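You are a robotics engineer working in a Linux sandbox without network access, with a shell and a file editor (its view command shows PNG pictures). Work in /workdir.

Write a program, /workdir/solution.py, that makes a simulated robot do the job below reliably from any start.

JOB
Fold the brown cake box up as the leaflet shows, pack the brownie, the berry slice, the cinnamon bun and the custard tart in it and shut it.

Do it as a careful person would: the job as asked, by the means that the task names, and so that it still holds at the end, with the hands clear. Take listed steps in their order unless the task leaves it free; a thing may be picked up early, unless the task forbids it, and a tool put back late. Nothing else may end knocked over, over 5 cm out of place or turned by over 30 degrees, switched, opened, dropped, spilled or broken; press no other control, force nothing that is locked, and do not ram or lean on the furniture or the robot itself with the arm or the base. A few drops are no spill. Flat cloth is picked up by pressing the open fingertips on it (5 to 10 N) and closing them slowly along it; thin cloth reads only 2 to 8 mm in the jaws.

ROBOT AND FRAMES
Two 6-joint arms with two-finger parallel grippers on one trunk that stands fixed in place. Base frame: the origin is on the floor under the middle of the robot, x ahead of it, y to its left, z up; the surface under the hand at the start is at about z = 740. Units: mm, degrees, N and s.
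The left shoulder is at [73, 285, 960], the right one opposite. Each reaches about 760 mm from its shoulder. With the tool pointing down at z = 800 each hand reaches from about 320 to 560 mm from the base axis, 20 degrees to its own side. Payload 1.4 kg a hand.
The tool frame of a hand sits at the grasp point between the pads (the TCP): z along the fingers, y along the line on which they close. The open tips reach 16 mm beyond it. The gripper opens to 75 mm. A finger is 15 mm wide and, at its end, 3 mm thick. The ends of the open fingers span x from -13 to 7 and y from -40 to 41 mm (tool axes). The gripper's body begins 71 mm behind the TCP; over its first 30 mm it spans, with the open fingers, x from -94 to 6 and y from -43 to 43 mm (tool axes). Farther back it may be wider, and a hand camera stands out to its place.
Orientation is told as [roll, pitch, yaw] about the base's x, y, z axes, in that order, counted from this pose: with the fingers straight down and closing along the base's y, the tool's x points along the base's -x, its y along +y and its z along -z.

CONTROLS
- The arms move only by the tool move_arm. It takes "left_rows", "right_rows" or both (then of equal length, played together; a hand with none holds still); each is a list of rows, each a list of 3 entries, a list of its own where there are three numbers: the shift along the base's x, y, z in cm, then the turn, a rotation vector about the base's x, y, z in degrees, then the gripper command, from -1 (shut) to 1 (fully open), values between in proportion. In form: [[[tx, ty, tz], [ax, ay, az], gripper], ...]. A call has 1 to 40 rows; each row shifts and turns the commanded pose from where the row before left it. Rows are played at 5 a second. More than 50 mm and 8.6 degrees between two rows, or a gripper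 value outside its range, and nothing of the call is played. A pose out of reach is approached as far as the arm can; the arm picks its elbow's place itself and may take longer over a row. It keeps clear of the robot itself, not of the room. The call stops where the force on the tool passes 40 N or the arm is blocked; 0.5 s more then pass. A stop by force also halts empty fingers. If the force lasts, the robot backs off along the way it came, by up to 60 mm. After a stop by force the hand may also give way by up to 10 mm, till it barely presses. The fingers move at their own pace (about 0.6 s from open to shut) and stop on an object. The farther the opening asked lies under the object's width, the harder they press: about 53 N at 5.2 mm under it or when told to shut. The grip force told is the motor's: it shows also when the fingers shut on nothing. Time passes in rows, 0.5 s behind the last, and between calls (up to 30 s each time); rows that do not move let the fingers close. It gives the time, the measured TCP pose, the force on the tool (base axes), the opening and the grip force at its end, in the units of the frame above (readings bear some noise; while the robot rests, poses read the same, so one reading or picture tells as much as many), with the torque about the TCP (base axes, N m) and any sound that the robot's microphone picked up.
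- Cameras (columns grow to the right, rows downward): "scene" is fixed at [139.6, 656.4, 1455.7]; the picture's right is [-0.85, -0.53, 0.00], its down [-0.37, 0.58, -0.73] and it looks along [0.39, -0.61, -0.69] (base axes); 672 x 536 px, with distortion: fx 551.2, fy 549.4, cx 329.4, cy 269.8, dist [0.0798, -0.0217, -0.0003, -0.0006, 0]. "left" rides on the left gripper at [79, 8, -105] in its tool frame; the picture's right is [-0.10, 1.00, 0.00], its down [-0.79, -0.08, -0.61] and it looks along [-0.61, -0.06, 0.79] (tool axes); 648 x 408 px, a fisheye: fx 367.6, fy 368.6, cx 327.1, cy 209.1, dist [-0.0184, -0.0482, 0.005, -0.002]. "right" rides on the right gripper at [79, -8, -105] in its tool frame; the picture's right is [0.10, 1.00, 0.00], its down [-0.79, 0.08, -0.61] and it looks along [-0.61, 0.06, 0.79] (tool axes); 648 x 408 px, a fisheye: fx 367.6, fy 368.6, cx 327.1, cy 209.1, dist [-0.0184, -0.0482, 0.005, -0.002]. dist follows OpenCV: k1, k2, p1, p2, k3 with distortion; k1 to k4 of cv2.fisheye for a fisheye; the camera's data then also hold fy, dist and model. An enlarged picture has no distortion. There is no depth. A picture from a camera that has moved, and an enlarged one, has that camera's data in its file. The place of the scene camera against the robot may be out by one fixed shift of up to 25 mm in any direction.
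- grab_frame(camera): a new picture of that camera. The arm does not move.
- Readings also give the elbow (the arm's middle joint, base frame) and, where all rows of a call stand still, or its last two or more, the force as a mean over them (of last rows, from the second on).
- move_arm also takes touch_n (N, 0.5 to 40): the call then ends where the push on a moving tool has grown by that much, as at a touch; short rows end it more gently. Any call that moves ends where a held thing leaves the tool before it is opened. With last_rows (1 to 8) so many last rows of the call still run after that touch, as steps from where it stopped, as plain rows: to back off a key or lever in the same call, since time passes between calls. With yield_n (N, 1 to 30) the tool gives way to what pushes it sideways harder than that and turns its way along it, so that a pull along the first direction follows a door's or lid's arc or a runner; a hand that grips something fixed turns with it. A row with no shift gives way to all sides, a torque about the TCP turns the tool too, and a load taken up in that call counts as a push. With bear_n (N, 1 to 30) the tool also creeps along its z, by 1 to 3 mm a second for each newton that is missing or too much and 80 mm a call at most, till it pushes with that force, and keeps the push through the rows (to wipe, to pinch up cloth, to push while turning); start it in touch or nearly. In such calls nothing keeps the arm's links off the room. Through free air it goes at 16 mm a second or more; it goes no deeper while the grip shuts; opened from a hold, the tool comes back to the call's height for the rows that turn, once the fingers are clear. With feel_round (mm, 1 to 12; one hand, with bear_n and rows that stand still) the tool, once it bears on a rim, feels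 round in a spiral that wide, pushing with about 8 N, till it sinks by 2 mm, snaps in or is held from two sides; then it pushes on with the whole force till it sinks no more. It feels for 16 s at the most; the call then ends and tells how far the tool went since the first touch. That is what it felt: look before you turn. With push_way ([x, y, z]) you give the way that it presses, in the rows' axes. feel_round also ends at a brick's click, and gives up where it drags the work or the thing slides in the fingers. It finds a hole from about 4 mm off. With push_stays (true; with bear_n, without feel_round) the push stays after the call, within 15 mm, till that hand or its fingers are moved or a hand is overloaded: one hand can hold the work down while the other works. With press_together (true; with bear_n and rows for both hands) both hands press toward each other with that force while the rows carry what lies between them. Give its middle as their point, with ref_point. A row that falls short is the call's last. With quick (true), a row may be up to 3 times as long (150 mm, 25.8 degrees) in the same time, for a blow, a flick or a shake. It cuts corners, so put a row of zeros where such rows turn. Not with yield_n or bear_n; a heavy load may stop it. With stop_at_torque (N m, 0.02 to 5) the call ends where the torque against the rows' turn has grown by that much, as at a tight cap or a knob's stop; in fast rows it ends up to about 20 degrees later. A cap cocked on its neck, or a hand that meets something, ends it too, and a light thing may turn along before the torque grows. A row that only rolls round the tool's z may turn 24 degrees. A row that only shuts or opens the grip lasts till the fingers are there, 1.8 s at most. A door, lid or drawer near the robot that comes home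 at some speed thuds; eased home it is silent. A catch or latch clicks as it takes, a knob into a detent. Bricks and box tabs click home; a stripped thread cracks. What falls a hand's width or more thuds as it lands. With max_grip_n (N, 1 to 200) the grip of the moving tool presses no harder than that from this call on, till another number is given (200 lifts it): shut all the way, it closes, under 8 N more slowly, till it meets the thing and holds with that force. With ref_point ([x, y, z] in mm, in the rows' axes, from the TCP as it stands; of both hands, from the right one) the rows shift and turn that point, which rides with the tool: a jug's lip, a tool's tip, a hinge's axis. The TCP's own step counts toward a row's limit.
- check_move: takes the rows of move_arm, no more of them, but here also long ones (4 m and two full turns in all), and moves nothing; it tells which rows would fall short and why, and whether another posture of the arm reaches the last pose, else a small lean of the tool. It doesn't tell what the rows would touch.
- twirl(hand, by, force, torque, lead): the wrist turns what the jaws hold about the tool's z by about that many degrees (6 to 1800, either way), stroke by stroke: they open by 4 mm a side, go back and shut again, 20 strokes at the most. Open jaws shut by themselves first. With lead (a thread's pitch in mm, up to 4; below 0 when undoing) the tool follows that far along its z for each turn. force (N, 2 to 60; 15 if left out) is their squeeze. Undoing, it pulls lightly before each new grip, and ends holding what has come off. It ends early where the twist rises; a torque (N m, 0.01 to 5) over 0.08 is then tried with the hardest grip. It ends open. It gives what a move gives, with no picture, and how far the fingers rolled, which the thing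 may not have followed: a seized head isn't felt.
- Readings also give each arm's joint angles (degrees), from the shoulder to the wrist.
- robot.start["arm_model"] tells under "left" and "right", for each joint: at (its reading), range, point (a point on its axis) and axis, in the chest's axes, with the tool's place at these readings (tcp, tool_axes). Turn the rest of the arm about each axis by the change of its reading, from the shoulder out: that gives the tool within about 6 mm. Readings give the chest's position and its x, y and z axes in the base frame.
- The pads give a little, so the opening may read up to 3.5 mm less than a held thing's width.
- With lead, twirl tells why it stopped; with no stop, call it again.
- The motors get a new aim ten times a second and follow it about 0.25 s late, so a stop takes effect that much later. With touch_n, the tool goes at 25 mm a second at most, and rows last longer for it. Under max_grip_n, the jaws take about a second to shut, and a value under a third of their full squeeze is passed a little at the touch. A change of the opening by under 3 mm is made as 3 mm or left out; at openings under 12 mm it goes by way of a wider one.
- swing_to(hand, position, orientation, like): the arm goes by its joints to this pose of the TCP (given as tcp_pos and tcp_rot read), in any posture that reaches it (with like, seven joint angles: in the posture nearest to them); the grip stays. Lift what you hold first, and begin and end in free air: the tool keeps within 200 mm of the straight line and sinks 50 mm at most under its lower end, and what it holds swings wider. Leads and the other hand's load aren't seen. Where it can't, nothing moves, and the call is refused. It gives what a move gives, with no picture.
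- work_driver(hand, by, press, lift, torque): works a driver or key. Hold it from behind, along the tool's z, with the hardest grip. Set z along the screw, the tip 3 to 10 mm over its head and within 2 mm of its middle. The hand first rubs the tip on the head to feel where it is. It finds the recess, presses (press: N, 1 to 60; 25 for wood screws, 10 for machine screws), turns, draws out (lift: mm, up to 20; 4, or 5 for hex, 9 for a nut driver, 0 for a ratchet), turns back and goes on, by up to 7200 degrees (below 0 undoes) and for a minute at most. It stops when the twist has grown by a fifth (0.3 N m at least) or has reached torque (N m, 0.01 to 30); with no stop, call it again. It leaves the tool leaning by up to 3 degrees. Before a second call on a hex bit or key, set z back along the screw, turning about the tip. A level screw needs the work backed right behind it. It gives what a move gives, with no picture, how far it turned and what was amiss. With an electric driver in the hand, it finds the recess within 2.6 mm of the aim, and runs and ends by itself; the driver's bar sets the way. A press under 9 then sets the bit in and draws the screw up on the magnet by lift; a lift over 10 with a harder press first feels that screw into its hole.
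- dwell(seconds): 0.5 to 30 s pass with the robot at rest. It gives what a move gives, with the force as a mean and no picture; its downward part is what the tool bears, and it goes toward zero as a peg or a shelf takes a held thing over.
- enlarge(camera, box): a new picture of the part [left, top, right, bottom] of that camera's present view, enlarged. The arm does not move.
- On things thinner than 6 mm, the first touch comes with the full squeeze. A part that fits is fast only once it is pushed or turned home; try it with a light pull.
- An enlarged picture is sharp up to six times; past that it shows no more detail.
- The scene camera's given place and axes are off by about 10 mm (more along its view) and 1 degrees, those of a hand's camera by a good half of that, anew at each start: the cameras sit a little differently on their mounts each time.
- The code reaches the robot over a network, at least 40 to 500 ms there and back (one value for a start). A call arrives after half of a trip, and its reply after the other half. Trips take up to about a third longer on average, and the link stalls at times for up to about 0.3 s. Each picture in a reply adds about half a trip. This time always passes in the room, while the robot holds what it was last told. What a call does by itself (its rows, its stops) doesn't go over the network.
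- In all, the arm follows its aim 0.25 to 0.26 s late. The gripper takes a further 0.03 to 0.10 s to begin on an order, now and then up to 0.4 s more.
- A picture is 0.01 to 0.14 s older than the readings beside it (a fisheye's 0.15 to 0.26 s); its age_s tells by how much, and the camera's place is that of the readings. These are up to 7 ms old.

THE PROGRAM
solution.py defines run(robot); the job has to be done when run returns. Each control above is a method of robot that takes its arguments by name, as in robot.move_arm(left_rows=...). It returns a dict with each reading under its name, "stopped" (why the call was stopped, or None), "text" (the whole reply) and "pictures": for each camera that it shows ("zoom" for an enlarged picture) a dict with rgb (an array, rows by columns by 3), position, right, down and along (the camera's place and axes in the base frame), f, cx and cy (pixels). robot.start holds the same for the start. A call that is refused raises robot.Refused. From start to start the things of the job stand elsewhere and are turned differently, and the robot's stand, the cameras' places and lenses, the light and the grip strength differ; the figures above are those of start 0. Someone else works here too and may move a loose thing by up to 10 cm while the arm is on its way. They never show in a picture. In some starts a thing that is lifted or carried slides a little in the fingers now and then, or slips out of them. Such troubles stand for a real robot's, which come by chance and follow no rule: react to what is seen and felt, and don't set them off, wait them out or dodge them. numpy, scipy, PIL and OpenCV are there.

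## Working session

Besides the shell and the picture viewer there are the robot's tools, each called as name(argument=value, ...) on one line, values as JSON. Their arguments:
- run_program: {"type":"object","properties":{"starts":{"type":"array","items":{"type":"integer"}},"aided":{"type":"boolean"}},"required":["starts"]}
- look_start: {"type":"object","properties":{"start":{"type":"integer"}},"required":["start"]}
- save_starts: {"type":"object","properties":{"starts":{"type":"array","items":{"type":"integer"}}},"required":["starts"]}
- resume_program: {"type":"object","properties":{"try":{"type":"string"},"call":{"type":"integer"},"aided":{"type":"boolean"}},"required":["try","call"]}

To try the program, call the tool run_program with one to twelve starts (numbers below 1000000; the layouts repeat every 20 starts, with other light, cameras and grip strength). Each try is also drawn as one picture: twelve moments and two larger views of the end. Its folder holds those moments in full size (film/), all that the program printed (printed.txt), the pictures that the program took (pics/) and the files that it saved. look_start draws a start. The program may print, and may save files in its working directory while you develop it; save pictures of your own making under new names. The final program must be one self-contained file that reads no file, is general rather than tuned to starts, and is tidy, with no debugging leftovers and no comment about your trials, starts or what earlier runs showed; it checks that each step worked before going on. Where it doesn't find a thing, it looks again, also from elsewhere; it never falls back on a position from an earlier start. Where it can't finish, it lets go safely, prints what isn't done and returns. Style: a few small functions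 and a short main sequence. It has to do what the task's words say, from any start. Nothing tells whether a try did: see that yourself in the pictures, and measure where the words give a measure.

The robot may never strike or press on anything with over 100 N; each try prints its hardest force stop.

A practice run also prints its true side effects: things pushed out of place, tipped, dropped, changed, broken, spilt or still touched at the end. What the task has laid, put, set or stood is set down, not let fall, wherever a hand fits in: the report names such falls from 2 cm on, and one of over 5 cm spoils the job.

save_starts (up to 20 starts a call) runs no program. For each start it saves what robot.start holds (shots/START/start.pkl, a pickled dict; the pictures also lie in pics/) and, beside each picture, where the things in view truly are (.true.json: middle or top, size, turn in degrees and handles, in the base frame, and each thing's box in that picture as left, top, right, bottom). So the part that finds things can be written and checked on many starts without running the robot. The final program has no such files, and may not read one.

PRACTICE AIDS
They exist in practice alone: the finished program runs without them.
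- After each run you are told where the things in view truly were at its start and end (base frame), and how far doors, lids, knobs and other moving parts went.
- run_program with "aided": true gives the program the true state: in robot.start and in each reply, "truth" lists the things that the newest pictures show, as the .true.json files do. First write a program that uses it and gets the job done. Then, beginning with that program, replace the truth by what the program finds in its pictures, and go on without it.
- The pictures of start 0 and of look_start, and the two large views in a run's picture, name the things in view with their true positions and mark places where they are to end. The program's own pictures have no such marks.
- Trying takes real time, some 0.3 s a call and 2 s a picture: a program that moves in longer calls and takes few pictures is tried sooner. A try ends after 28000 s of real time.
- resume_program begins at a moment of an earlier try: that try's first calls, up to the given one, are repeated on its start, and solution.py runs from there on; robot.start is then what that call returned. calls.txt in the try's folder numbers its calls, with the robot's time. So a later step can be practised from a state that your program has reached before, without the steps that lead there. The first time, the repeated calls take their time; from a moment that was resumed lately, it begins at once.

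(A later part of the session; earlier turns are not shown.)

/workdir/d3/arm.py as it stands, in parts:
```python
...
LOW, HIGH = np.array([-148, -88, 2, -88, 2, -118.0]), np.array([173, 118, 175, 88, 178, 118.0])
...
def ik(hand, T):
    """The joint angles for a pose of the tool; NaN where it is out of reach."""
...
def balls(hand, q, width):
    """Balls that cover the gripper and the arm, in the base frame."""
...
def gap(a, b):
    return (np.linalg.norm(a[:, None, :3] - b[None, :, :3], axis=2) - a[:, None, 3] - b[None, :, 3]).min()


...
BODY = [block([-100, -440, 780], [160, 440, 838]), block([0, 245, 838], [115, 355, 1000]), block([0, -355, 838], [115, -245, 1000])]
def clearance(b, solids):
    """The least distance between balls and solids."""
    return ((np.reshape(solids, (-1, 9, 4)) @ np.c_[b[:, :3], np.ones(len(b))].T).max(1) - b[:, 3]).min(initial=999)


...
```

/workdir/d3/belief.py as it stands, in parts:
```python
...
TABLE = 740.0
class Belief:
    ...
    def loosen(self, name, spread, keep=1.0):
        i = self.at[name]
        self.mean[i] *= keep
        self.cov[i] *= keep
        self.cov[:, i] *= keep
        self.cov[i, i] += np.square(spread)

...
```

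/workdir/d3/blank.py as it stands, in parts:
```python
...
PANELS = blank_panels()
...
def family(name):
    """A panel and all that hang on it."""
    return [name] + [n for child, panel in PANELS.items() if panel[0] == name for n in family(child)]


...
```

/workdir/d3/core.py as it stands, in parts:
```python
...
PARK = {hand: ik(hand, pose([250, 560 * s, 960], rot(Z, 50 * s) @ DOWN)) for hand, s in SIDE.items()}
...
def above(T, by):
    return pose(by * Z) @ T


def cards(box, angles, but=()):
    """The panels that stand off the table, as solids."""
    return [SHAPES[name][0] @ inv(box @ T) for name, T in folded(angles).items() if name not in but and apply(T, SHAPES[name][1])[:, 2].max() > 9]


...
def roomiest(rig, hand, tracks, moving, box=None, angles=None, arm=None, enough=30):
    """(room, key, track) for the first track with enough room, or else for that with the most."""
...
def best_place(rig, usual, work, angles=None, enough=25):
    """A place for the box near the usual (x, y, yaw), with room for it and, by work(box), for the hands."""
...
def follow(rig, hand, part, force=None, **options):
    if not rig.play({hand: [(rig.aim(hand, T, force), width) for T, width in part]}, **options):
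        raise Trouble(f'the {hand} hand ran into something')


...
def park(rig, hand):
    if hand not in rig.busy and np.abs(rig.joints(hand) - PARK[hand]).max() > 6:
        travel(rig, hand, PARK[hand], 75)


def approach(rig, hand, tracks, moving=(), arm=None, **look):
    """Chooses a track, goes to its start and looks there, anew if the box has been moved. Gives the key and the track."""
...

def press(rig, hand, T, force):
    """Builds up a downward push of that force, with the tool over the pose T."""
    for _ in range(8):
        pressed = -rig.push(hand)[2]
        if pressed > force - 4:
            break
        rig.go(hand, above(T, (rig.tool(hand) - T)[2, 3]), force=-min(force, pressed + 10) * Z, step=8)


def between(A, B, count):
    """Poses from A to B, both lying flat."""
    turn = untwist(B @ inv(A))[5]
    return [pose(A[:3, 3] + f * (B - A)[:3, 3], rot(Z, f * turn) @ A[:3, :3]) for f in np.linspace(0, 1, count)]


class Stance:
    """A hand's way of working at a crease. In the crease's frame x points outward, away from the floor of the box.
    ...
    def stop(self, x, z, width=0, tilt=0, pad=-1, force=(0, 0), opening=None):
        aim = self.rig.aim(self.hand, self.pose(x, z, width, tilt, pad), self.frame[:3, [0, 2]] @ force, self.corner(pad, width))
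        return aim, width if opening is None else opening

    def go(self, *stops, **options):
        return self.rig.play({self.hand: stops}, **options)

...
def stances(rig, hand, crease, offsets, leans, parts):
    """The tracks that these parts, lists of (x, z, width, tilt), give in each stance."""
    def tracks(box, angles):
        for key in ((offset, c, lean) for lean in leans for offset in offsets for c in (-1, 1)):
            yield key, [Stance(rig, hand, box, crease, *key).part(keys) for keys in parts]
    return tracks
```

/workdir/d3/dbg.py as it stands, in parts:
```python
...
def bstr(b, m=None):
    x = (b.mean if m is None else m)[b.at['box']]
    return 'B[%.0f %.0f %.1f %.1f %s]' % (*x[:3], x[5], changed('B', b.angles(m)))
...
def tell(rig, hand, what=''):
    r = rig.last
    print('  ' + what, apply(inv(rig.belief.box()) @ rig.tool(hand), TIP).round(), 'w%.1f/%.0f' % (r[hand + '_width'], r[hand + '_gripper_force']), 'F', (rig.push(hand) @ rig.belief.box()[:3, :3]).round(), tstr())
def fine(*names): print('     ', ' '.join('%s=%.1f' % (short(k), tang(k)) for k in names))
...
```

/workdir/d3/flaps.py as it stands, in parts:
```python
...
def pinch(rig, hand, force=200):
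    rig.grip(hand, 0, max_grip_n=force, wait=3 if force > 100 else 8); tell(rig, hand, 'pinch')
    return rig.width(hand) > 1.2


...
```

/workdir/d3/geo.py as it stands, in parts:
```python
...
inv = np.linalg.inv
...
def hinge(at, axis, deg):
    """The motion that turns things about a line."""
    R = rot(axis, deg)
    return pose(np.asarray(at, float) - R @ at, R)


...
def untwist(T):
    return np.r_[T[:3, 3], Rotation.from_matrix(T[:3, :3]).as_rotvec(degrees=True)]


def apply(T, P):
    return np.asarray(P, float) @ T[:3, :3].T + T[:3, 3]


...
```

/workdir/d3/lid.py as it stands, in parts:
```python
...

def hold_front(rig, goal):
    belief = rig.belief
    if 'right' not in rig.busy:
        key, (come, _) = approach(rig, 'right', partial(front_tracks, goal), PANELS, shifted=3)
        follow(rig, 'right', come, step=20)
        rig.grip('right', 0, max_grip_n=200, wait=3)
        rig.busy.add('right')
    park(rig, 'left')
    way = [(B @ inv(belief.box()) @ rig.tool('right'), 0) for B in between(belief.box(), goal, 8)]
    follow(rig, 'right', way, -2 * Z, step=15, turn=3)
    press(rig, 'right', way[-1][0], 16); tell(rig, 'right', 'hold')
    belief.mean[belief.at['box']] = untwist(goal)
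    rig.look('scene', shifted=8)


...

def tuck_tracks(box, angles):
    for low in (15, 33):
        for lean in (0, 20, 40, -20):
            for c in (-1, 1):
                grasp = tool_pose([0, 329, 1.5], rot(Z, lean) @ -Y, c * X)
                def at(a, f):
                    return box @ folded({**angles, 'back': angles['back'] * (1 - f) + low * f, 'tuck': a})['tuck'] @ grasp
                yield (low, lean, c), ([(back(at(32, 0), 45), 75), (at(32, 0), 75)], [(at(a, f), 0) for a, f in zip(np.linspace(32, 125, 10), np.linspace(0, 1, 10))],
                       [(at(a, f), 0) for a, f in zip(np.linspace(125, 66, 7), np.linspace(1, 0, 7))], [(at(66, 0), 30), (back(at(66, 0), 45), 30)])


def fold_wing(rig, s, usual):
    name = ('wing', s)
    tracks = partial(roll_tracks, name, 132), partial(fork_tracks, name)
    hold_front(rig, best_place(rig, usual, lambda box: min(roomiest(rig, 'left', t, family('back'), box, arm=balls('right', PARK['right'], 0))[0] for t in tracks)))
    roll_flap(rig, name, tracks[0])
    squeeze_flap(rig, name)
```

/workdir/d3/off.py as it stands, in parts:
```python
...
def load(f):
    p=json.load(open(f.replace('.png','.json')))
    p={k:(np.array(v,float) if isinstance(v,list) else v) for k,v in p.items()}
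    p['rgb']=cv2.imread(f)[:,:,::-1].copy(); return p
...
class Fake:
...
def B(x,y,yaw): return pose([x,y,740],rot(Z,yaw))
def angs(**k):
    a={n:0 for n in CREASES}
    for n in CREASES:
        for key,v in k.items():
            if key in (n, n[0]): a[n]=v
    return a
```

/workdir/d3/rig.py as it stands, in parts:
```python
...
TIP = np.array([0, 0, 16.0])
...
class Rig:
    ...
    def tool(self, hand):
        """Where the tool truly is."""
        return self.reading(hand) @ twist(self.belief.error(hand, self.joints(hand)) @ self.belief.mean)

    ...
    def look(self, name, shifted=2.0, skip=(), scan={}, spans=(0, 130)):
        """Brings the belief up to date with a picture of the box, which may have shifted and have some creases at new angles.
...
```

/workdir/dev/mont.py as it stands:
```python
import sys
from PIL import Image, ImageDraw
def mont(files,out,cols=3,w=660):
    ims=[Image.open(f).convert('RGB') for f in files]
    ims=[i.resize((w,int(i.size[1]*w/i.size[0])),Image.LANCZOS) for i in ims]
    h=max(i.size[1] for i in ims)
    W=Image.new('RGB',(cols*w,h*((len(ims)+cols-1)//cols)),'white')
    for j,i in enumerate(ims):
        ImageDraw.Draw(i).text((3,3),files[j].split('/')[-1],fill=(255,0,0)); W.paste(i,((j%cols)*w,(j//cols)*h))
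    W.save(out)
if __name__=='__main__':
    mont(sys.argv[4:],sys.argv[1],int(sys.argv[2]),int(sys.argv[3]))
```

resume_program(try="runs/055_start30", call=330, aided=true)

```text
start 30: the program ran to its end; ended at 734 s after 88 calls; force stops 0; side effects: cake box front is still touched; cake box inner is still touched; picture: runs/061_start30/film.png
truly, at the start (base frame, mm): brown cake box middle [368.0, 164.0, 741.0], turned 2.0 degrees; brownie middle [612.0, -214.0, 759.0], turned -116.0 degrees; brown cake box inside top [368.0, 166.0, 743.0], turned 2.0 degrees; berry slice middle [570.0, -293.0, 759.0], turned -122.0 degrees; cinnamon bun middle [529.0, -170.0, 761.0], turned -99.0 degrees; custard tart middle [488.0, -248.0, 759.0], turned -119.0 degrees; brown cake box front wall middle [372.0, 47.0, 741.0], turned to -0.0 degrees (shut 90.0, open 0.0); brown cake box left front ear middle [260.0, 43.0, 741.0], turned to -0.0 degrees (shut 90.0, open 0.0); brown cake box wall top middle [373.0, 18.0, 741.0], turned to -0.0 degrees (shut 90.0, open 0.0); brown cake box left side middle [256.0, 160.0, 741.0], turned to 0.0 degrees (shut 90.0, open 0.0); brown cake box inner wall middle [374.0, -10.0, 741.0], turned to -0.0 degrees (shut 90.0, open 0.0); brown cake box right front ear middle [484.0, 51.0, 741.0], turned to -0.0 degrees (shut 90.0, open 0.0); brown cake box right side middle [480.0, 168.0, 741.0], turned to 0.0 degrees (shut 90.0, open 0.0); brown cake box back wall middle [364.0, 282.0, 741.0], turned to -0.0 degrees (shut 90.0, open 0.0); brown cake box left back ear middle [252.0, 277.0, 741.0], turned to 0.0 degrees (shut 90.0, open 0.0); brown cake box right back ear middle [476.0, 285.0, 741.0], turned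 to 0.0 degrees (shut 90.0, open 0.0)
truly, at the end (base frame, mm): brown cake box middle [375.0, 179.0, 742.0], turned 11.0 degrees; brownie middle [612.0, -214.0, 759.0], turned -116.0 degrees; brown cake box inside top [375.0, 181.0, 743.0], turned 11.0 degrees; berry slice middle [570.0, -293.0, 759.0], turned -122.0 degrees; cinnamon bun middle [529.0, -170.0, 761.0], turned -99.0 degrees; custard tart middle [488.0, -248.0, 759.0], turned -119.0 degrees; brown cake box inner wall middle [392.0, 96.0, 768.0], turned to 95.7 degrees (shut 90.0, open 0.0); brown cake box front wall middle [393.0, 89.0, 767.0], turned to 90.2 degrees (shut 90.0, open 0.0); brown cake box wall top middle [392.0, 93.0, 793.0], turned to 84.9 degrees (shut 90.0, open 0.0); brown cake box left front ear middle [337.0, 81.0, 766.0], turned to 89.7 degrees (shut 90.0, open 0.0); brown cake box right front ear middle [449.0, 104.0, 767.0], turned to 89.7 degrees (shut 90.0, open 0.0); brown cake box left side middle [291.0, 162.0, 767.0], turned to 91.4 degrees (shut 90.0, open 0.0); brown cake box right side middle [460.0, 196.0, 767.0], turned to 89.9 degrees (shut 90.0, open 0.0); brown cake box lid flap middle [320.0, 456.0, 876.0], turned to -9.4 degrees (shut 90.0, open 0.0); brown cake box left back ear middle [302.0, 251.0, 766.0], turned to 96.5 degrees (shut 90.0, open 0.0); brown cake box right back ear middle [416.0, 274.0, 767.0], turned to 95.7 degrees (shut 90.0, open 0.0)
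truly, parts that move: brown cake box front wall turns from 90 (shut) to 0 (open) degrees: -0 at the start, -0 to 90.4 on the way, 90.2 at the end; brown cake box left front ear turns from 90 (shut) to 0 (open) degrees: -0 at the start, -0 to 89.9 on the way, 89.7 at the end; brown cake box wall top turns from 90 (shut) to 0 (open) degrees: -0 at the start, -0 to 85.1 on the way, 84.9 at the end; brown cake box left side turns from 90 (shut) to 0 (open) degrees: 0 at the start, 0 to 91.5 on the way, 91.4 at the end; brown cake box inner wall turns from 90 (shut) to 0 (open) degrees: -0 at the start, -0 to 97.3 on the way, 95.7 at the end; brown cake box right front ear turns from 90 (shut) to 0 (open) degrees: -0 at the start, -0 to 89.9 on the way, 89.7 at the end; brown cake box right side turns from 90 (shut) to 0 (open) degrees: 0 at the start, 0 to 90 on the way, 89.9 at the end; brown cake box back wall turns from 90 (shut) to 0 (open) degrees: -0 at the start, -2 to -0 on the way, -1.4 at the end
 [  1. -88.  16.] w8.5/55 F [  1.  -2. -21.] T[405 175 742 5.0 lid=5]
  sweep [ 10. 283. 110.] w0.0/43 F [-1. -3. -0.] T[406 173 741 4.0 tuck=3 lid=32]
  sweep [  8. 157. 176.] w0.0/42 F [-1. -1. -1.] T[406 173 742 4.0 tuck=1 lid=72]
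  sweep [  7.  57. 164.] w0.0/42 F [-2. -1. -0.] T[406 173 741 4.0 lid=110]
  left [  8. 292. 192.] w0.0/42 F [1. 2. 1.] T[406 173 742 4.0 lid=45]
True True B[396 169 737.5 4.0 lid=45]
      back=-0.0 lid=45.4 tuck=1.3
== mark j call 372 625s T[406 173 742 4.0 ]
  place room 24 [390. 145.   3.]
  hold [  -2. -101.   16.] w8.7/55 F [ -1.  -3. -15.] T[408 165 746 2.0 tilt3 ]
  plan left roll_tracks room 31 (0, -20, 1)
  look B[404 153 737.7 2.0 back=2 lid=42]
  pinch [-113.  235.  104.] w2.1/55 F [ 0.  0. -0.] T[408 164 745 2.0 tilt2 tuck=-1 wing-=10]
  most [-68. 228. 113.] w2.5/55 F [ 5. -0.  1.] T[410 162 746 1.0 tilt3 tuck=-27 lid=39 wing-=124]
  rolled False B[404 153 737.7 2.0 ] T[411 161 745 1.0 tilt2 tuck=-13 wing-=64]
  plan left fork_tracks room 24 (-25, 1)
  look B[405 150 737.8 1.0 back=-0 lid=39]
  fork [-66. 245.  88.] w26.5/2 F [ 4. -0. -0.] T[419 154 744 -3.0 tilt1 tuck=-4 wing-=106]
  pinch [-63. 248.  85.] w2.8/28 F [ 3. -1.  0.] T[421 153 744 -4.0 tilt1 wing-=168]
  squeezed True B[408 149 737.9 -1.8 wing-=89] T[419 152 742 -2.0 tilt1 tuck=-9 wing-=92]
== mark k call 393 670s T[419 152 742 -2.0 tilt1 ]
  place room 20 [390. 110.  30.]
  hold [  27. -114.   16.] w8.7/55 F [  1.  -2. -15.] T[396 121 744 31.0 tilt2 ]
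  plan left roll_tracks room 13 (20, 0, -1)
  look B[386 114 738.3 30.7 back=4]
  pinch [114. 241.  99.] w2.1/55 F [-0. -0.  1.] T[396 121 745 31.0 tilt2 wing+=13]
  most [ 62. 185. 151.] w2.1/55 F [-1.  0.  1.] T[395 120 747 32.0 tilt4 lid=52 wing+=132]
  rolled True B[387 114 738.2 31.3 lid=37 wing+=67] T[396 120 745 32.0 tilt2 lid=43 wing+=67]
  plan left fork_tracks room 52 (0, -1)
  look B[388 115 738.2 31.6 ]
  fork [ 67. 246.  93.] w26.5/2 F [-5. -0. -0.] T[392 116 743 35.0 tilt1 lid=40 wing+=100]
  pinch [ 66. 246.  93.] w0.0/22 F [-4. -2. -2.] T[391 115 742 35.0 wing+=87]
  squeezed False B[382 112 738.2 35.4 wing+=116] T[391 115 742 36.0 tilt1 lid=47 wing+=68]
== mark l call 414 719s T[391 115 742 36.0 tilt1 ]
  place room 16 [360. 185.  12.]
  hold [-16. -18.  16.] w8.7/54 F [ -3.   0. -18.] T[375 179 742 11.0 ]
  plan left tuck_tracks room -127 (15, 20, -1)
CRASH Trouble('the left hand has no room to work') [('roll_flap', 933), ('reach_flap', 926), ('approach', 770)] T[375 179 742 11.0 ]
```

```bash
cd /workdir; head -22 runs/061_start30/printed.txt; ls runs/061_start30/*.jpg | tr '\n' ' '; python3 dev/mont.py tmp/a.png 3 500 runs/061_start30/v0[0-5]*.jpg
```

```text
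== mark h call 330 551s T[351 120 742 6.0 ear++=75 ear-+=84 side+=89 side-=91 rim=83 inner=96 front=90 ear--=90 ear+-=90]
  plan right front_tracks room 25 (30, 0, -1)
  hold [ 56. -42.  17.] w8.5/55 F [  3.   2. -14.] T[402 173 742 5.0 ]
  plan left fork_tracks room 40 (-25, -1)
  look B[391 169 738.3 5.2 front=89 rim=91 inner=90 side-=90 ear--=90 ear-+=85 side+=89 ear+-=90 ear++=78]
  fork [83. 64. 32.] w26.0/0 F [-2. -1.  1.] T[402 174 742 5.0 ear++=149]
  pinch [85. 64. 33.] w6.0/28 F [ 2. -1. -0.] T[401 173 742 5.0 ear++=172]
  squeezed True B[391 170 738.3 5.2 ear++=96] T[401 173 742 5.0 ear++=96]
  plan left fork_tracks room 29 (-25, -1)
  look B[389 169 737.5 4.9 ]
  fork [-82.  67.  32.] w25.5/0 F [-1. -2.  1.] T[402 173 742 5.0 ear-+=150]
  pinch [-83.  67.  32.] w5.5/28 F [ 2. -2. -0.] T[402 173 742 5.0 ear-+=172]
  squeezed True B[390 169 737.4 4.7 ear-+=97] T[402 173 742 5.0 ear-+=97]
== mark i call 355 596s T[402 173 742 5.0 ]
  place room 44 [390. 170.   5.]
  hold [  3. -90.  15.] w8.5/55 F [  4.   2. -18.] T[403 174 741 5.0 ]
  plan left tracks room 43 (0, 1, 20)
  tilt [  2. -92.  18.] w8.5/55 F [  1.   1. -14.] T[404 172 758 5.0 tilt11 ]
  under [  7. 345.   9.] w0.0/42 F [-1. -1.  1.] T[404 173 759 5.0 tilt11 ]
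  down [  1. -88.  16.] w8.5/55 F [  1.  -2. -21.] T[405 175 742 5.0 lid=5]
  sweep [ 10. 283. 110.] w0.0/43 F [-1. -3. -0.] T[406 173 741 4.0 tuck=3 lid=32]
  sweep [  8. 157. 176.] w0.0/42 F [-1. -1. -1.] T[406 173 742 4.0 tuck=1 lid=72]
runs/061_start30/v002_right.jpg runs/061_start30/v008_scene.jpg runs/061_start30/v010_left.jpg runs/061_start30/v016_left.jpg runs/061_start30/v018_left.jpg runs/061_start30/v024_left.jpg runs/061_start30/v028_scene.jpg runs/061_start30/v030_left.jpg runs/061_start30/v040_scene.jpg runs/061_start30/v041_left.jpg runs/061_start30/v045_scene.jpg runs/061_start30/v047_left.jpg runs/061_start30/v048_left.jpg runs/061_start30/v055_left.jpg runs/061_start30/v056_left.jpg runs/061_start30/v058_left.jpg runs/061_start30/v064_left.jpg runs/061_start30/v068_scene.jpg runs/061_start30/v070_left.jpg runs/061_start30/v077_left.jpg runs/061_start30/v079_left.jpg runs/061_start30/v085_left.jpg runs/061_start30/v089_scene.jpg 
```

View /workdir/tmp/a.png

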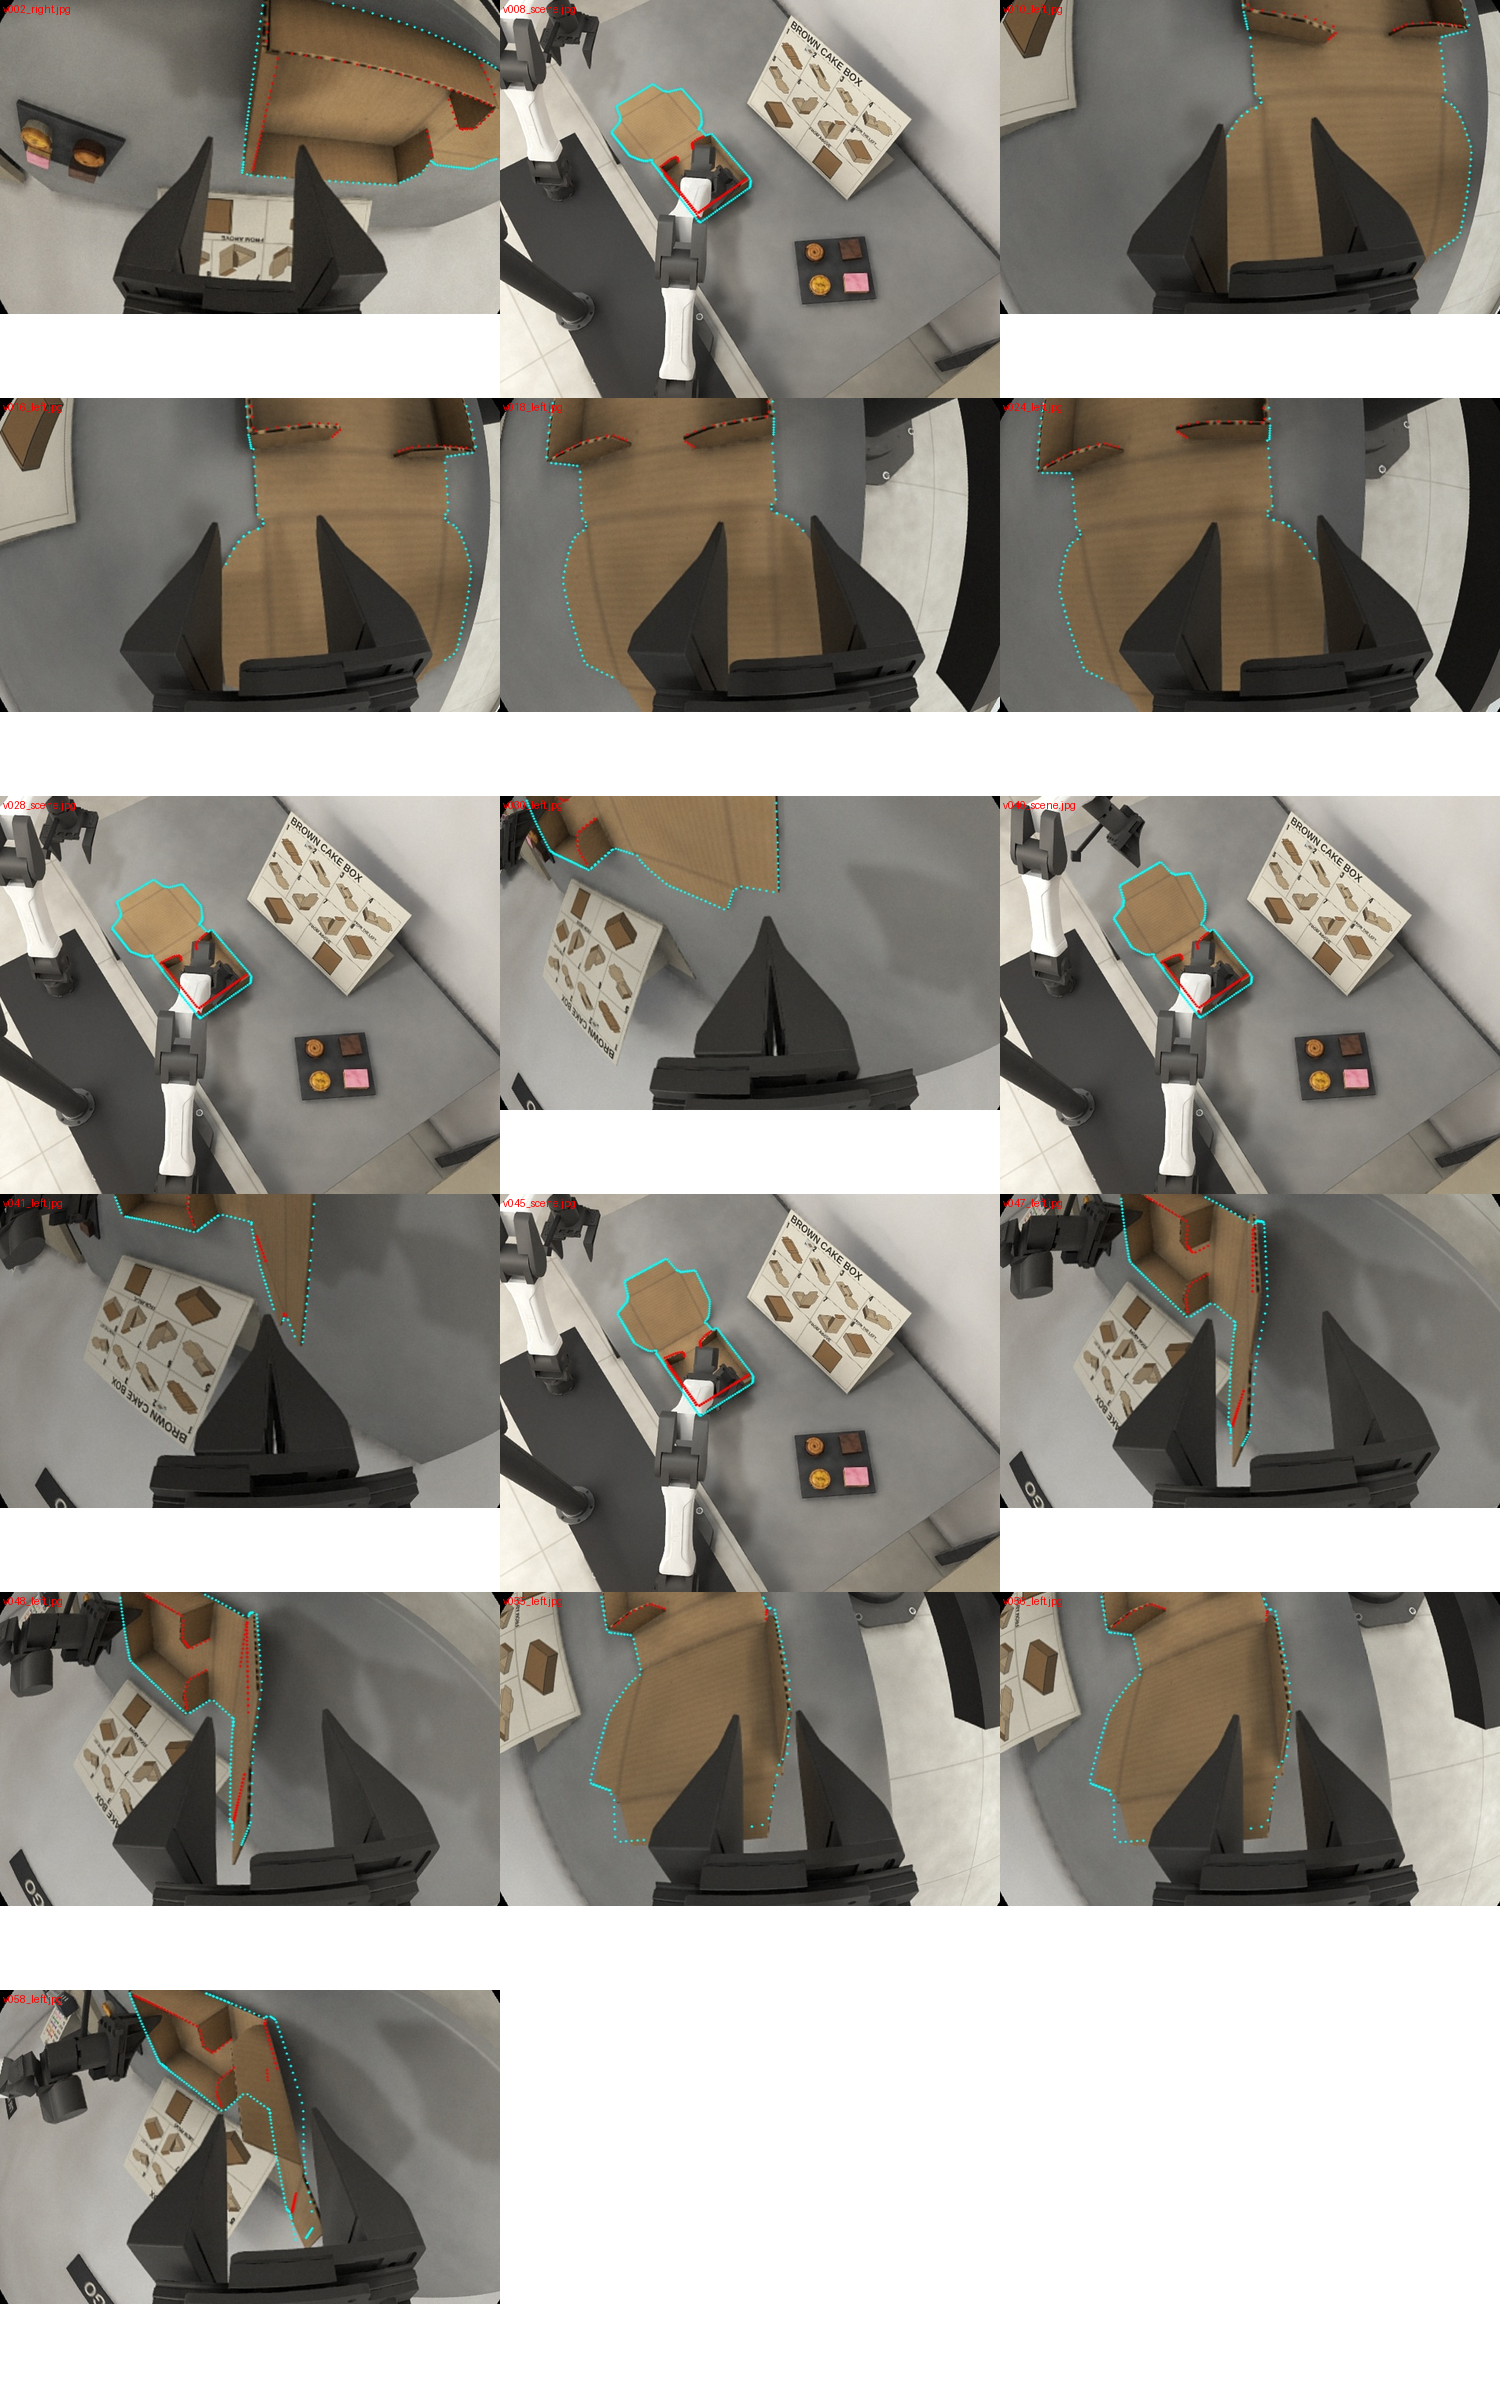

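```bash
cd /workdir; grep -l "back=" runs/*/printed.txt; for r in 057 059; do cat runs/${r}_start30/printed.txt | cut -c1-170; done; python3 - <<'E'
import pickle,glob
for r in ('057','059','060','061'):
    L=pickle.load(open(glob.glob(f'/workdir/runs/{r}_*/log.pkl')[0],'rb'))
    out=[]
    for k,e in enumerate(L):
        t={x['name'].replace('brown cake box ',''):x for x in e['r'].get('truth') or []}
        out.append('%d:%s/%s'%(k,t.get('back wall',{}).get('now'),t.get('lid',{}).get('now')))
    print(r,' '.join(out[:45]))
print(t.get('back wall'),t.get('lid'))
E
```

```text
runs/022_start21/printed.txt
runs/033_start30/printed.txt
runs/038_start30/printed.txt
runs/039_start30/printed.txt
runs/040_start30/printed.txt
runs/041_start30/printed.txt
runs/047_start30/printed.txt
runs/048_start30/printed.txt
runs/057_start30/printed.txt
runs/059_start30/printed.txt
runs/060_start30/printed.txt
runs/061_start30/printed.txt
== mark h call 330 551s T[351 120 742 6.0 ear++=75 ear-+=84 side+=89 side-=91 rim=83 inner=96 front=90 ear--=90 ear+-=90]
  plan left room 13 (-25, 1, 25, 1)
  ! 554 ['left hand out of reach: row 14 (row 14: joint 4 at its end (1 is at the shoulder); short by 11.0 mm and 2.0 degrees)']
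  pinch [82. 26. 32.] w2.1/55 F [  3.  -0. -13.] T[344 130 744 5.0 tilt2 ]
  tip [ 82. 117.  66.] w2.3/55 F [ 1.  3. -6.] T[338 218 787 7.0 tilt25 back=18]
  tip [86. 29. 31.] w2.1/55 F [  1.  -3. -13.] T[350 136 744 6.0 tilt1 ear++=77 back=0]
back B[337 130 738.5 5.4 front=89 rim=90 inner=90 back=42 side-=91 ear--=90 ear-+=85 side+=88 ear+-=90 ear++=78] T[349 135 741 6.0 ]
  plan right room 55 (15, 0, -1)
  ! 574 ['right hand out of reach: row 12 (row 12: the arm would meet the other arm; short by 11.0 mm and 0.0 degrees)']
  ! 575 ['right hand out of reach: row 1 (row 1: the arm would meet the other arm; short by 20.0 mm and 0.0 degrees)']
  ! 576 ['right hand out of reach: row 1 (row 1: the arm would meet the other arm; short by 18.0 mm and 1.0 degrees)']
  ! 580 ['right hand out of reach: row 6 (row 6: the arm would meet the other arm; short by 4.0 mm and 2.0 degrees)']
Traceback (most recent call last):
  File "solution.py", line 1259, in run
    try: trial(rig)
         ~~~~~^^^^^
  File "solution.py", line 1179, in trial
    hold_front(rig, 385, 120, 38)
    ~~~~~~~~~~^^^^^^^^^^^^^^^^^^^
  File "solution.py", line 1093, in hold_front
    press(rig, 'right', way[-1][0], 18); tell(rig, 'right', 'hold')
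    ~~~~~^^^^^^^^^^^^^^^^^^^^^^^^^^^^^^
  File "solution.py", line 1001, in press
    rig.go(hand, pose(Z * (rig.tool(hand) - T)[2, 3]) @ T, force=-min(force, pressed + 10) * Z, step=8)
    ~~~~~~^^^^^^^^^^^^^^^^^^^^^^^^^^^^^^^^^^^^^^^^^^^^^^^^^^^^^^^^^^^^^^^^^^^^^^^^^^^^^^^^^^^^^^^^^^^^^
  File "solution.py", line 565, in go
    return self.play({hand: [(self.aim(hand, T, force, at), self.opening[hand] if opening is None else opening)]}, **options)
                              ~~~~~~~~^^^^^^^^^^^^^^^^^^^^
  File "solution.py", line 529, in aim
    q = self.joints_for(hand, T)
  File "solution.py", line 521, in joints_for
    raise Trouble(f'the {hand} hand cannot reach {T[:3, 3].round()}')
<run_path>.Trouble: the right hand cannot reach [436.  48. 990.]
== mark h call 330 551s T[351 120 742 6.0 ear++=75 ear-+=84 side+=89 side-=91 rim=83 inner=96 front=90 ear--=90 ear+-=90]
  place room 29 [380. 120.  14.]
  plan left carry_tracks room 29 (np.float64(-20.0), -1, 0, 1)
  pinch [-86.   1.  24.] w2.1/55 F [-1.  1. -2.] T[353 119 743 5.0 tilt1 ]
  tip [-49.  32.  85.] w2.1/55 F [-1.  3. -4.] T[385 159 811 14.0 tilt34 lid=18 back=16]
  tip [-56.  97. 104.] w2.1/56 F [-1.  3. -8.] T[374 228 834 15.0 tilt46 lid=26 wing-=3 ear++=78 back=20]
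  tip [-47.   5.  38.] w2.3/55 F [  1.  -6. -10.] T[388 147 761 13.0 tilt12 lid=8 back=3]
carried B[376 142 738.3 12.8 front=89 rim=90 inner=90 back=44 side-=90 ear--=90 ear-+=85 side+=88 ear+-=90 ear++=78] T[389 148 741 13.0 ]
== mark i call 342 579s T[389 148 741 13.0 ]
  place room 25 [405. 120.  30.]
  plan right front_tracks room 25 (40, 0, -1)
  hold [  45. -116.   19.] w8.7/55 F [  5.   2. -13.] T[416 126 741 29.0 ]
  plan left wing_tracks room 25 (25, 0, -1)
  look B[405 120 738.3 30.0 ]
  pinch [114. 220. 136.] w0.0/42 F [-1. -1.  0.] T[416 126 741 29.0 ]
  most [ 61. 136. 184.] w0.0/42 F [-2.  0. -1.] T[416 126 741 29.0 ]
  free [ 92. 260. 206.] w29.9/0 F [1. 1. 1.] T[416 126 741 29.0 ]
  plan left fork_tracks room 45 (0, -1)
  look B[405 120 738.3 30.0 wing+=68]
  fork [102. 225. 133.] w43.9/0 F [-1. -1. -1.] T[416 126 741 29.0 ]
  fork [ 82. 225. 132.] w43.9/0 F [-2. -1. -1.] T[416 126 741 29.0 ]
  fork [ 67. 226. 131.] w36.1/0 F [-1.  0.  2.] T[416 126 741 29.0 ]
  fork [ 57. 226. 131.] w26.0/0 F [-2. -1.  1.] T[416 126 741 29.0 ]
  squeeze [ 57. 226. 131.] w0.0/11 F [-0.  0.  1.] T[416 126 741 29.0 ]
  free [ 58. 273. 176.] w50.1/0 F [1. 1. 0.] T[416 126 741 29.0 ]
== mark j call 368 634s T[416 126 741 29.0 ]
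  place room 24 [420. 120.  15.]
  hold [-14. -97.  17.] w8.7/55 F [ -3.   1. -14.] T[435 121 742 14.0 ]
  plan left wing_tracks room 24 (0, 20, 1)
  look B[420 120 738.3 15.0 wing+=95]
  ! 646 ["left hand out of reach: row 2 (row 2: the arm would meet the robot's body; short by 20.0 mm and 0.0 degrees)"]
  pinch [-138.  269.  188.] w0.0/42 F [1. 0. 0.] T[435 121 741 14.0 ]
  ! 648 ["left hand out of reach: row 2 (row 2: the arm would meet the robot's body; short by 3.0 mm and 5.0 degrees)"]
  most [-138.  269.  188.] w0.0/41 F [1. 0. 0.] T[435 121 741 14.0 ]
  ! 651 ['left hand out of reach: row 11 (row 11: joint 4 at its end (1 is at the shoulder); short by 4.0 mm and 4.0 degrees)']
  ! 654 ['left hand out of reach: row 2 (row 2: joint 4 at its end (1 is at the shoulder); short by 19.0 mm and 0.0 degrees)']
  free [-165.  261.  198.] w29.9/0 F [-0. -0.  0.] T[435 121 741 14.0 ]
  plan left fork_tracks room 34 (25, 1)
  ! 655 ['left hand out of reach: row 1 (row 1: joint 4 at its end (1 is at the shoulder); short by 6.0 mm and 7.0 degrees)']
  look B[420 120 738.3 15.0 wing-=68]
  ! 657 ["left hand out of reach: row 5 (row 5: the arm would meet the robot's body; short by 6.0 mm and 0.0 degrees)"]
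  fork [-103.  265.  171.] w43.9/0 F [2. 0. 0.] T[435 121 741 14.0 ]
  fork [-83. 266. 172.] w43.9/0 F [ 0.  1. -0.] T[435 121 741 14.0 ]
  fork [-69. 266. 170.] w36.1/0 F [1. 0. 0.] T[435 121 741 14.0 ]
  fork [-59. 268. 170.] w26.0/0 F [2. 1. 0.] T[435 121 741 14.0 ]
  squeeze [-58. 268. 169.] w0.0/10 F [-0.  0. -1.] T[435 121 741 14.0 ]
  free [-57. 314. 216.] w50.6/0 F [-0.  2.  1.] T[435 121 741 14.0 ]
== mark k call 390 669s T[435 121 741 14.0 ]
  plan left tuck_tracks room 22 (25, 20, -1)
  look B[420 120 738.3 15.0 wing-=95]
  pinch [ -1. 258. 169.] w0.0/36 F [ 1. -0.  0.] T[435 121 741 14.0 ]
  most [ -1. 283. 103.] w0.0/37 F [-0. -0. -1.] T[435 121 741 14.0 ]
  free [-25. 228. 229.] w29.9/0 F [ 0. -0.  1.] T[435 121 741 14.0 ]
== mark l call 398 686s T[435 121 741 14.0 ]
057 0:-0.2/None 1:-0.2/None 2:-0.2/None 3:-0.0/None 4:-0.3/None 5:17.5/None 6:0.5/None 7:1.2/None 8:1.1/None 9:1.1/None 10:1.1/None 11:1.1/None 12:1.1/None 13:1.1/None 14:1.1/None 15:1.1/None 16:1.1/None 17:1.1/None
059 0:-0.2/0.1 1:-0.2/None 2:-0.2/0.1 3:-0.2/0.1 4:0.0/-0.0 5:-0.1/0.0 6:16.2/17.9 7:19.6/26.1 8:2.7/7.7 9:2.0/5.7 10:2.0/5.7 11:2.0/None 12:2.0/5.7 13:2.0/None 14:2.0/None 15:2.0/None 16:1.9/None 17:1.9/None 18:1.9/None 19:1.9/None 20:None/None 21:None/None 22:None/5.8 23:None/5.8 24:1.9/None 25:None/5.8 26:None/5.8 27:None/None 28:None/None 29:None/None 30:None/5.8 31:None/5.8 32:None/5.8 33:None/5.8 34:None/5.8 35:None/5.8 36:None/5.8 37:None/None 38:1.9/None 39:1.9/None 40:1.8/None 41:1.8/None 42:None/None 43:1.8/None 44:1.8/None
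060 0:-0.2/0.1 1:-0.2/None 2:-0.2/None 3:-0.2/None 4:-0.5/None 5:-0.4/None 6:-0.0/None 7:-0.0/None 8:-0.0/None 9:None/None 10:None/None 11:None/0.0 12:None/-1.1 13:None/-1.1 14:None/5.4 15:None/32.3 16:None/72.8 17:None/109.8 18:None/45.0 19:None/45.0 20:None/45.0 21:-0.0/None 22:-0.0/None 23:-0.0/None 24:-0.0/None 25:None/44.2 26:None/44.2 27:None/44.2 28:None/44.2 29:None/44.2 30:None/44.2 31:None/44.2 32:None/44.2 33:None/44.2 34:None/44.2 35:None/44.2 36:None/44.2 37:None/44.2 38:None/44.2 39:None/44.2 40:None/44.2 41:None/42.5 42:None/42.5 43:-0.0/None 44:-0.0/None
061 0:-0.2/0.1 1:-0.2/None 2:-0.2/None 3:-0.2/None 4:-0.3/None 5:-0.3/None 6:-0.0/None 7:-0.0/None 8:-0.0/None 9:-0.0/None 10:-0.0/None 11:-0.0/0.0 12:-0.0/None 13:-0.8/None 14:-0.2/None 15:-0.2/None 16:-0.2/None 17:-0.1/None 18:-0.1/None 19:-0.1/0.1 20:-0.1/None 21:-0.0/None 22:-0.0/None 23:-0.0/None 24:-0.0/None 25:-0.0/None 26:-0.0/None 27:-0.0/None 28:-0.0/None 29:None/None 30:None/None 31:None/0.0 32:None/-1.0 33:None/-1.0 34:None/5.2 35:None/5.2 36:None/31.6 37:None/71.6 38:None/109.9 39:None/45.4 40:None/45.4 41:None/45.4 42:-0.0/None 43:-1.4/None 44:-1.4/None
None None
```

```bash
cd /workdir/d3
python3 - <<'E'
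s=open('core.py').read()
s=s.replace('''def press(rig, hand, T, force):
    """Builds up a downward push of that force, with the tool over the pose T."""''','''def press(rig, hand, T, force, at=TIP):
    """Builds up a downward push of that force at that point of the tool, with the tool over the pose T."""''').replace("force=-min(force, pressed + 10) * Z, step=8)","force=-min(force, pressed + 10) * Z, at=at, step=8)")
open('core.py','w').write(s)
s=open('lid.py').read()
a=s.index("def hold_front"); b=s.index("def tuck_tracks")
s=s[:a]+'''def bear_down(rig, T):
    """The hand that holds the front wall presses the middle of the floor on the table."""
    at = apply(inv(T) @ rig.belief.box(), [0, -15, 0])
    rig.go('right', above(T, (rig.tool('right') - T)[2, 3]), force=-10 * Z, at=at, step=8)
    press(rig, 'right', T, 17, at); tell(rig, 'right', 'hold')


def hold_front(rig, goal):
    belief = rig.belief
    if 'right' not in rig.busy:
        key, (come, _) = approach(rig, 'right', partial(front_tracks, goal), PANELS, shifted=3)
        follow(rig, 'right', come, step=20)
        pinch(rig, 'right')
        rig.busy.add('right')
        rig.grasp = inv(belief.box()) @ rig.tool('right')
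    park(rig, 'left')
    follow(rig, 'right', [(B @ rig.grasp, 0) for B in between(belief.box(), goal, 8)], -2 * Z, step=15, turn=3)
    belief.mean[belief.at['box']] = untwist(goal)
    bear_down(rig, goal @ rig.grasp)
    rig.look('scene', shifted=8)


def behind(angle, r, tilt):
    """The key that has the fingertip on the outer face of a wall at that angle."""
    c, s = np.cos(np.radians(angle)), np.sin(np.radians(angle))
    return r * c + 4 * s, 1.5 + r * s - 4 * c, 0, tilt


RAISE = [[(305, 80, 0, -35), (300, 9, 0, -35)], [(250, 9, 0, -38), (150, 20, 0, -45), (70, 24, 0, -50), (36, 24, 0, -50)],
         [behind(a, 38, tilt) for a, tilt in ((45, -50), (60, -45), (75, -38), (90, -32))] + [(-12, 38, 0, -30)], [(60, 50, 0, -35), (120, 110, 0, -35)]]


def raise_lid(rig, usual):
    belief = rig.belief
    tracks = stances(rig, 'left', 'back', (0, -30), (20, 35, 5, -10), RAISE)
    hold_front(rig, best_place(rig, usual, lambda box: roomiest(rig, 'left', tracks, family('back'), box, arm=balls('right', PARK['right'], 0))[0]))
    key, _ = approach(rig, 'left', tracks, family('back'))
    h, box = Stance(rig, 'left', belief.box(), 'back', *key), belief.box()
    come, under, sweep, leave = ([h.stop(*key) for key in keys] for keys in RAISE)
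    h.go(*come, step=20)
    follow(rig, 'right', [(box @ hinge([0, -93, 0], X, a) @ rig.grasp, 0) for a in (0, 6, 12)], -4 * Z, turn=3); tell(rig, 'right', 'tilt')
    for k in under:
        h.go(k, step=15); tell(rig, 'left', 'under')
    follow(rig, 'right', [(box @ rig.grasp, 0)], -8 * Z, turn=3)
    bear_down(rig, box @ rig.grasp)
    for k in sweep:
        h.go(k, step=8); tell(rig, 'left', 'sweep')
    h.go(*leave, step=20); tell(rig, 'left', 'left')
    belief.loosen('tuck', 2)
    print(rig.look('scene', scan={'back': range(0, 61, 10), 'lid': range(0, 61, 10)}), rig.look('left', shifted=0), bstr(belief)); fine('back', 'lid', 'tuck')


'''+s[b:]
s=s.replace("partial(roll_tracks, name, 132)","partial(roll_tracks, name, 115)")
open('lid.py','w').write(s)
E
cat > ../tmp/p5.py <<'E'
import os; os.environ['MODS']='geo arm blank eye belief rig core carry flaps lid'
exec(open('/workdir/d3/off.py').read())
rig=Fake(); A=angs(side=90,ear=90,front=90,rim=90,inner=90)
def held(box,A):
    r,k,t=roomiest(rig,'right',partial(front_tracks,box),PANELS,box,A); 
    return r,balls('right',ik('right',t[1][0][0]),0) if r>0 else balls('right',PARK['right'],0)
tr=stances(rig,'left','back',(0,-30),(20,35,5,-10),RAISE)
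A2={**A,'back':44,'lid':30}
for p in [(390,170,5),(390,140,5),(390,140,20),(390,170,20),(390,170,-10),(360,160,10),(420,150,10),(360,160,30),(390,120,35)]:
    box=B(*p); r,arm=held(box,A)
    out=[roomiest(rig,'left',tr,family('back'),box,A,arm)[:2]]
    for s in (-1,1):
        out+=[roomiest(rig,'left',partial(roll_tracks,('wing',s),115),family('back'),box,A2,arm)[:2],roomiest(rig,'left',partial(fork_tracks,('wing',s)),family('back'),box,A2,arm)[:2]]
    out+=[roomiest(rig,'left',tuck_tracks,family('back'),box,A2,arm)[:2]]
    print(p,'%.0f'%r,' | '.join('%.0f %s'%o for o in out))
E
python3 ../tmp/p5.py
```

```text
(390, 170, 5) 28 38 (0, 1, 20) | 10 (0, -20, 1) | 1 (0, 1) | 1 (20, 15, -1) | -64 (25, -1) | 15 (15, 40, -1)
(390, 140, 5) 28 38 (0, 1, 20) | 10 (-15, -20, 1) | 1 (0, 1) | 1 (20, 15, -1) | -64 (25, -1) | 9 (15, 40, -1)
(390, 140, 20) 28 26 (0, 1, -10) | 3 (-15, -20, 1) | 1 (0, 1) | 23 (0, 0, -1) | 17 (0, -1) | -13 (15, 40, -1)
(390, 170, 20) 28 17 (0, 1, 5) | 1 (-15, 0, 1) | 1 (0, 1) | 15 (0, 0, -1) | 7 (0, -1) | -9 (15, 40, -1)
(390, 170, -10) 28 8 (0, 1, 35) | 31 (0, -20, 1) | 24 (-25, 1) | -137 (20, 15, -1) | -64 (25, -1) | 3 (15, 20, -1)
(360, 160, 10) 28 23 (0, 1, 5) | 1 (0, 0, 1) | -3 (0, 1) | 5 (0, 0, -1) | -64 (25, -1) | -0 (15, 40, -1)
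(420, 150, 10) 28 38 (0, 1, 20) | 25 (-15, -20, 1) | 1 (0, 1) | 1 (0, 15, -1) | -64 (25, -1) | 7 (15, 40, -1)
(360, 160, 30) 28 -11 (0, 1, -10) | -13 (-15, -20, 1) | 1 (0, 1) | 28 (0, 0, -1) | 24 (0, -1) | -119 (15, 40, 1)
(390, 120, 35) 28 -9 (0, 1, -10) | 23 (0, -20, -1) | 12 (-25, -1) | 28 (0, 0, -1) | 24 (0, -1) | -137 (15, 40, 1)
```

```bash
cd /workdir; cat >> d3/off.py <<'E'
def why(rig,hand,track,box,A,moving,arm):
    worst={}
    for i,part in enumerate(track):
        for j,(T,w) in enumerate(part):
            q=ik(hand,T)
            if np.isnan(q[0]): worst['reach']=(-99,i,j); continue
            b=balls(hand,q,w); palm=b[:-11][b[:-11,3]>12]; m=np.minimum(q-LOW,HIGH-q)
            d={'j%d'%(k+1):3*m[k] for k in range(6)}
            d.update(elbow=2*(q[2]-30),body=clearance(b[:-3],BODY+rig.furniture),card=3*clearance(b,cards(box,A,moving if i else ())),arm=gap(b,arm)-35,own=gap(palm,b[-3:]),table=(palm[:,2]-palm[:,3]).min()-TABLE+10)
            for k,v in d.items():
                if v<worst.get(k,(30,))[0]: worst[k]=(v,i,j)
    return ' '.join('%s %.0f@%d.%d'%(k,*v) for k,v in sorted(worst.items(),key=lambda x:x[1][0])[:3])
E
cat > tmp/p6.py <<'E'
exec(open('/workdir/tmp/p5.py').read().split("for p in")[0])
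for p,s in (((390,170,5),-1),((390,170,5),1),((390,140,20),1)):
    box=B(*p); r,arm=held(box,A); print(p,s)
    for tr in (partial(roll_tracks,('wing',s),115),partial(fork_tracks,('wing',s))):
        for k,t in list(tr(box,A2))[:8]: print('  ',k,why(rig,'left',t,box,A2,family('back'),arm))
E
python3 tmp/p6.py
```

```text
(390, 170, 5) -1
   (0, 0, -1) j6 -176@0.1 j4 17@0.0 card 28@0.1
   (0, 0, 1) card 1@0.1
   (0, -20, -1) j6 -174@0.1 body -1@0.0 card 23@0.1
   (0, -20, 1) body 10@0.1 j6 21@1.12 own 23@0.0
   (0, 15, -1) j6 -179@1.1 j4 -13@0.0 card -7@0.1
   (0, 15, 1) card -38@0.1 j4 1@0.0
   (0, -35, -1) j6 -177@0.0 body -32@0.0 arm -3@2.1
   (0, -35, 1) body -11@0.0 j6 -11@1.12 arm 4@1.11
   (0, -1) j6 -141@1.3 j4 14@0.0 body 16@0.1
   (0, 1) card 1@0.1 body 25@0.1
   (-25, -1) j6 -156@1.3 body -29@0.1 own 12@0.0
   (-25, 1) body -19@0.1 own 13@0.0 card 24@0.1
   (25, -1) j6 -136@1.3 card -29@0.1 j4 -28@2.3
   (25, 1) card -53@0.1 j4 -15@2.3
(390, 170, 5) 1
   (0, 0, -1) reach -99@0.0 j4 -8@3.1 j6 13@1.12
   (0, 0, 1) j6 -122@0.1 card 1@0.1 j4 15@3.1
   (0, -20, -1) reach -99@3.1 j4 -22@2.6 elbow 23@2.6
   (0, -20, 1) j6 -118@0.1 reach -99@0.0 j4 -56@0.1
   (0, 15, -1) j6 -17@1.12 card 1@0.1 j4 19@1.12
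   (0, 15, 1) j6 -131@0.1 card -38@0.1 j4 9@1.12
   (0, -35, -1) reach -99@3.1 j4 -33@2.5 arm 8@1.12
   (0, -35, 1) reach -99@3.1 j4 -67@1.5 j6 -28@1.5
   (0, -1) reach -99@2.3 j4 -10@2.2 elbow 5@2.2
   (0, 1) j6 -163@0.1 card 1@0.1 j4 14@0.0
   (-25, -1) reach -99@2.3
   (-25, 1) j6 -147@1.0 reach -99@2.3 j4 -88@1.0
   (25, -1) card -64@0.1
   (25, 1) j6 -186@0.1 card -53@0.1
(390, 140, 20) 1
   (0, 0, -1) j4 23@0.0 card 28@0.1
   (0, 0, 1) j6 -174@0.1 card 1@0.1
   (0, -20, -1) reach -99@0.0 j4 -55@0.1 elbow -1@0.1
   (0, -20, 1) j6 -160@0.1 j4 -47@0.0
   (0, 15, -1) card 1@0.1
   (0, 15, 1) j6 -184@0.1 card -38@0.1
   (0, -35, -1) reach -99@3.1 j4 -53@2.6 elbow 15@2.6
   (0, -35, 1) j6 -152@0.1 reach -99@0.0 j4 -81@0.1
   (0, -1) j4 17@0.0 card 24@0.1
   (0, 1) j6 -165@0.0 card 1@0.1
   (-25, -1) reach -99@2.3 j4 -73@1.0 elbow -10@1.0
   (-25, 1) j6 -186@2.2 j4 -98@0.0 elbow -5@0.0
   (25, -1) card -64@0.1
   (25, 1) j6 -134@0.0 card -53@0.1
```

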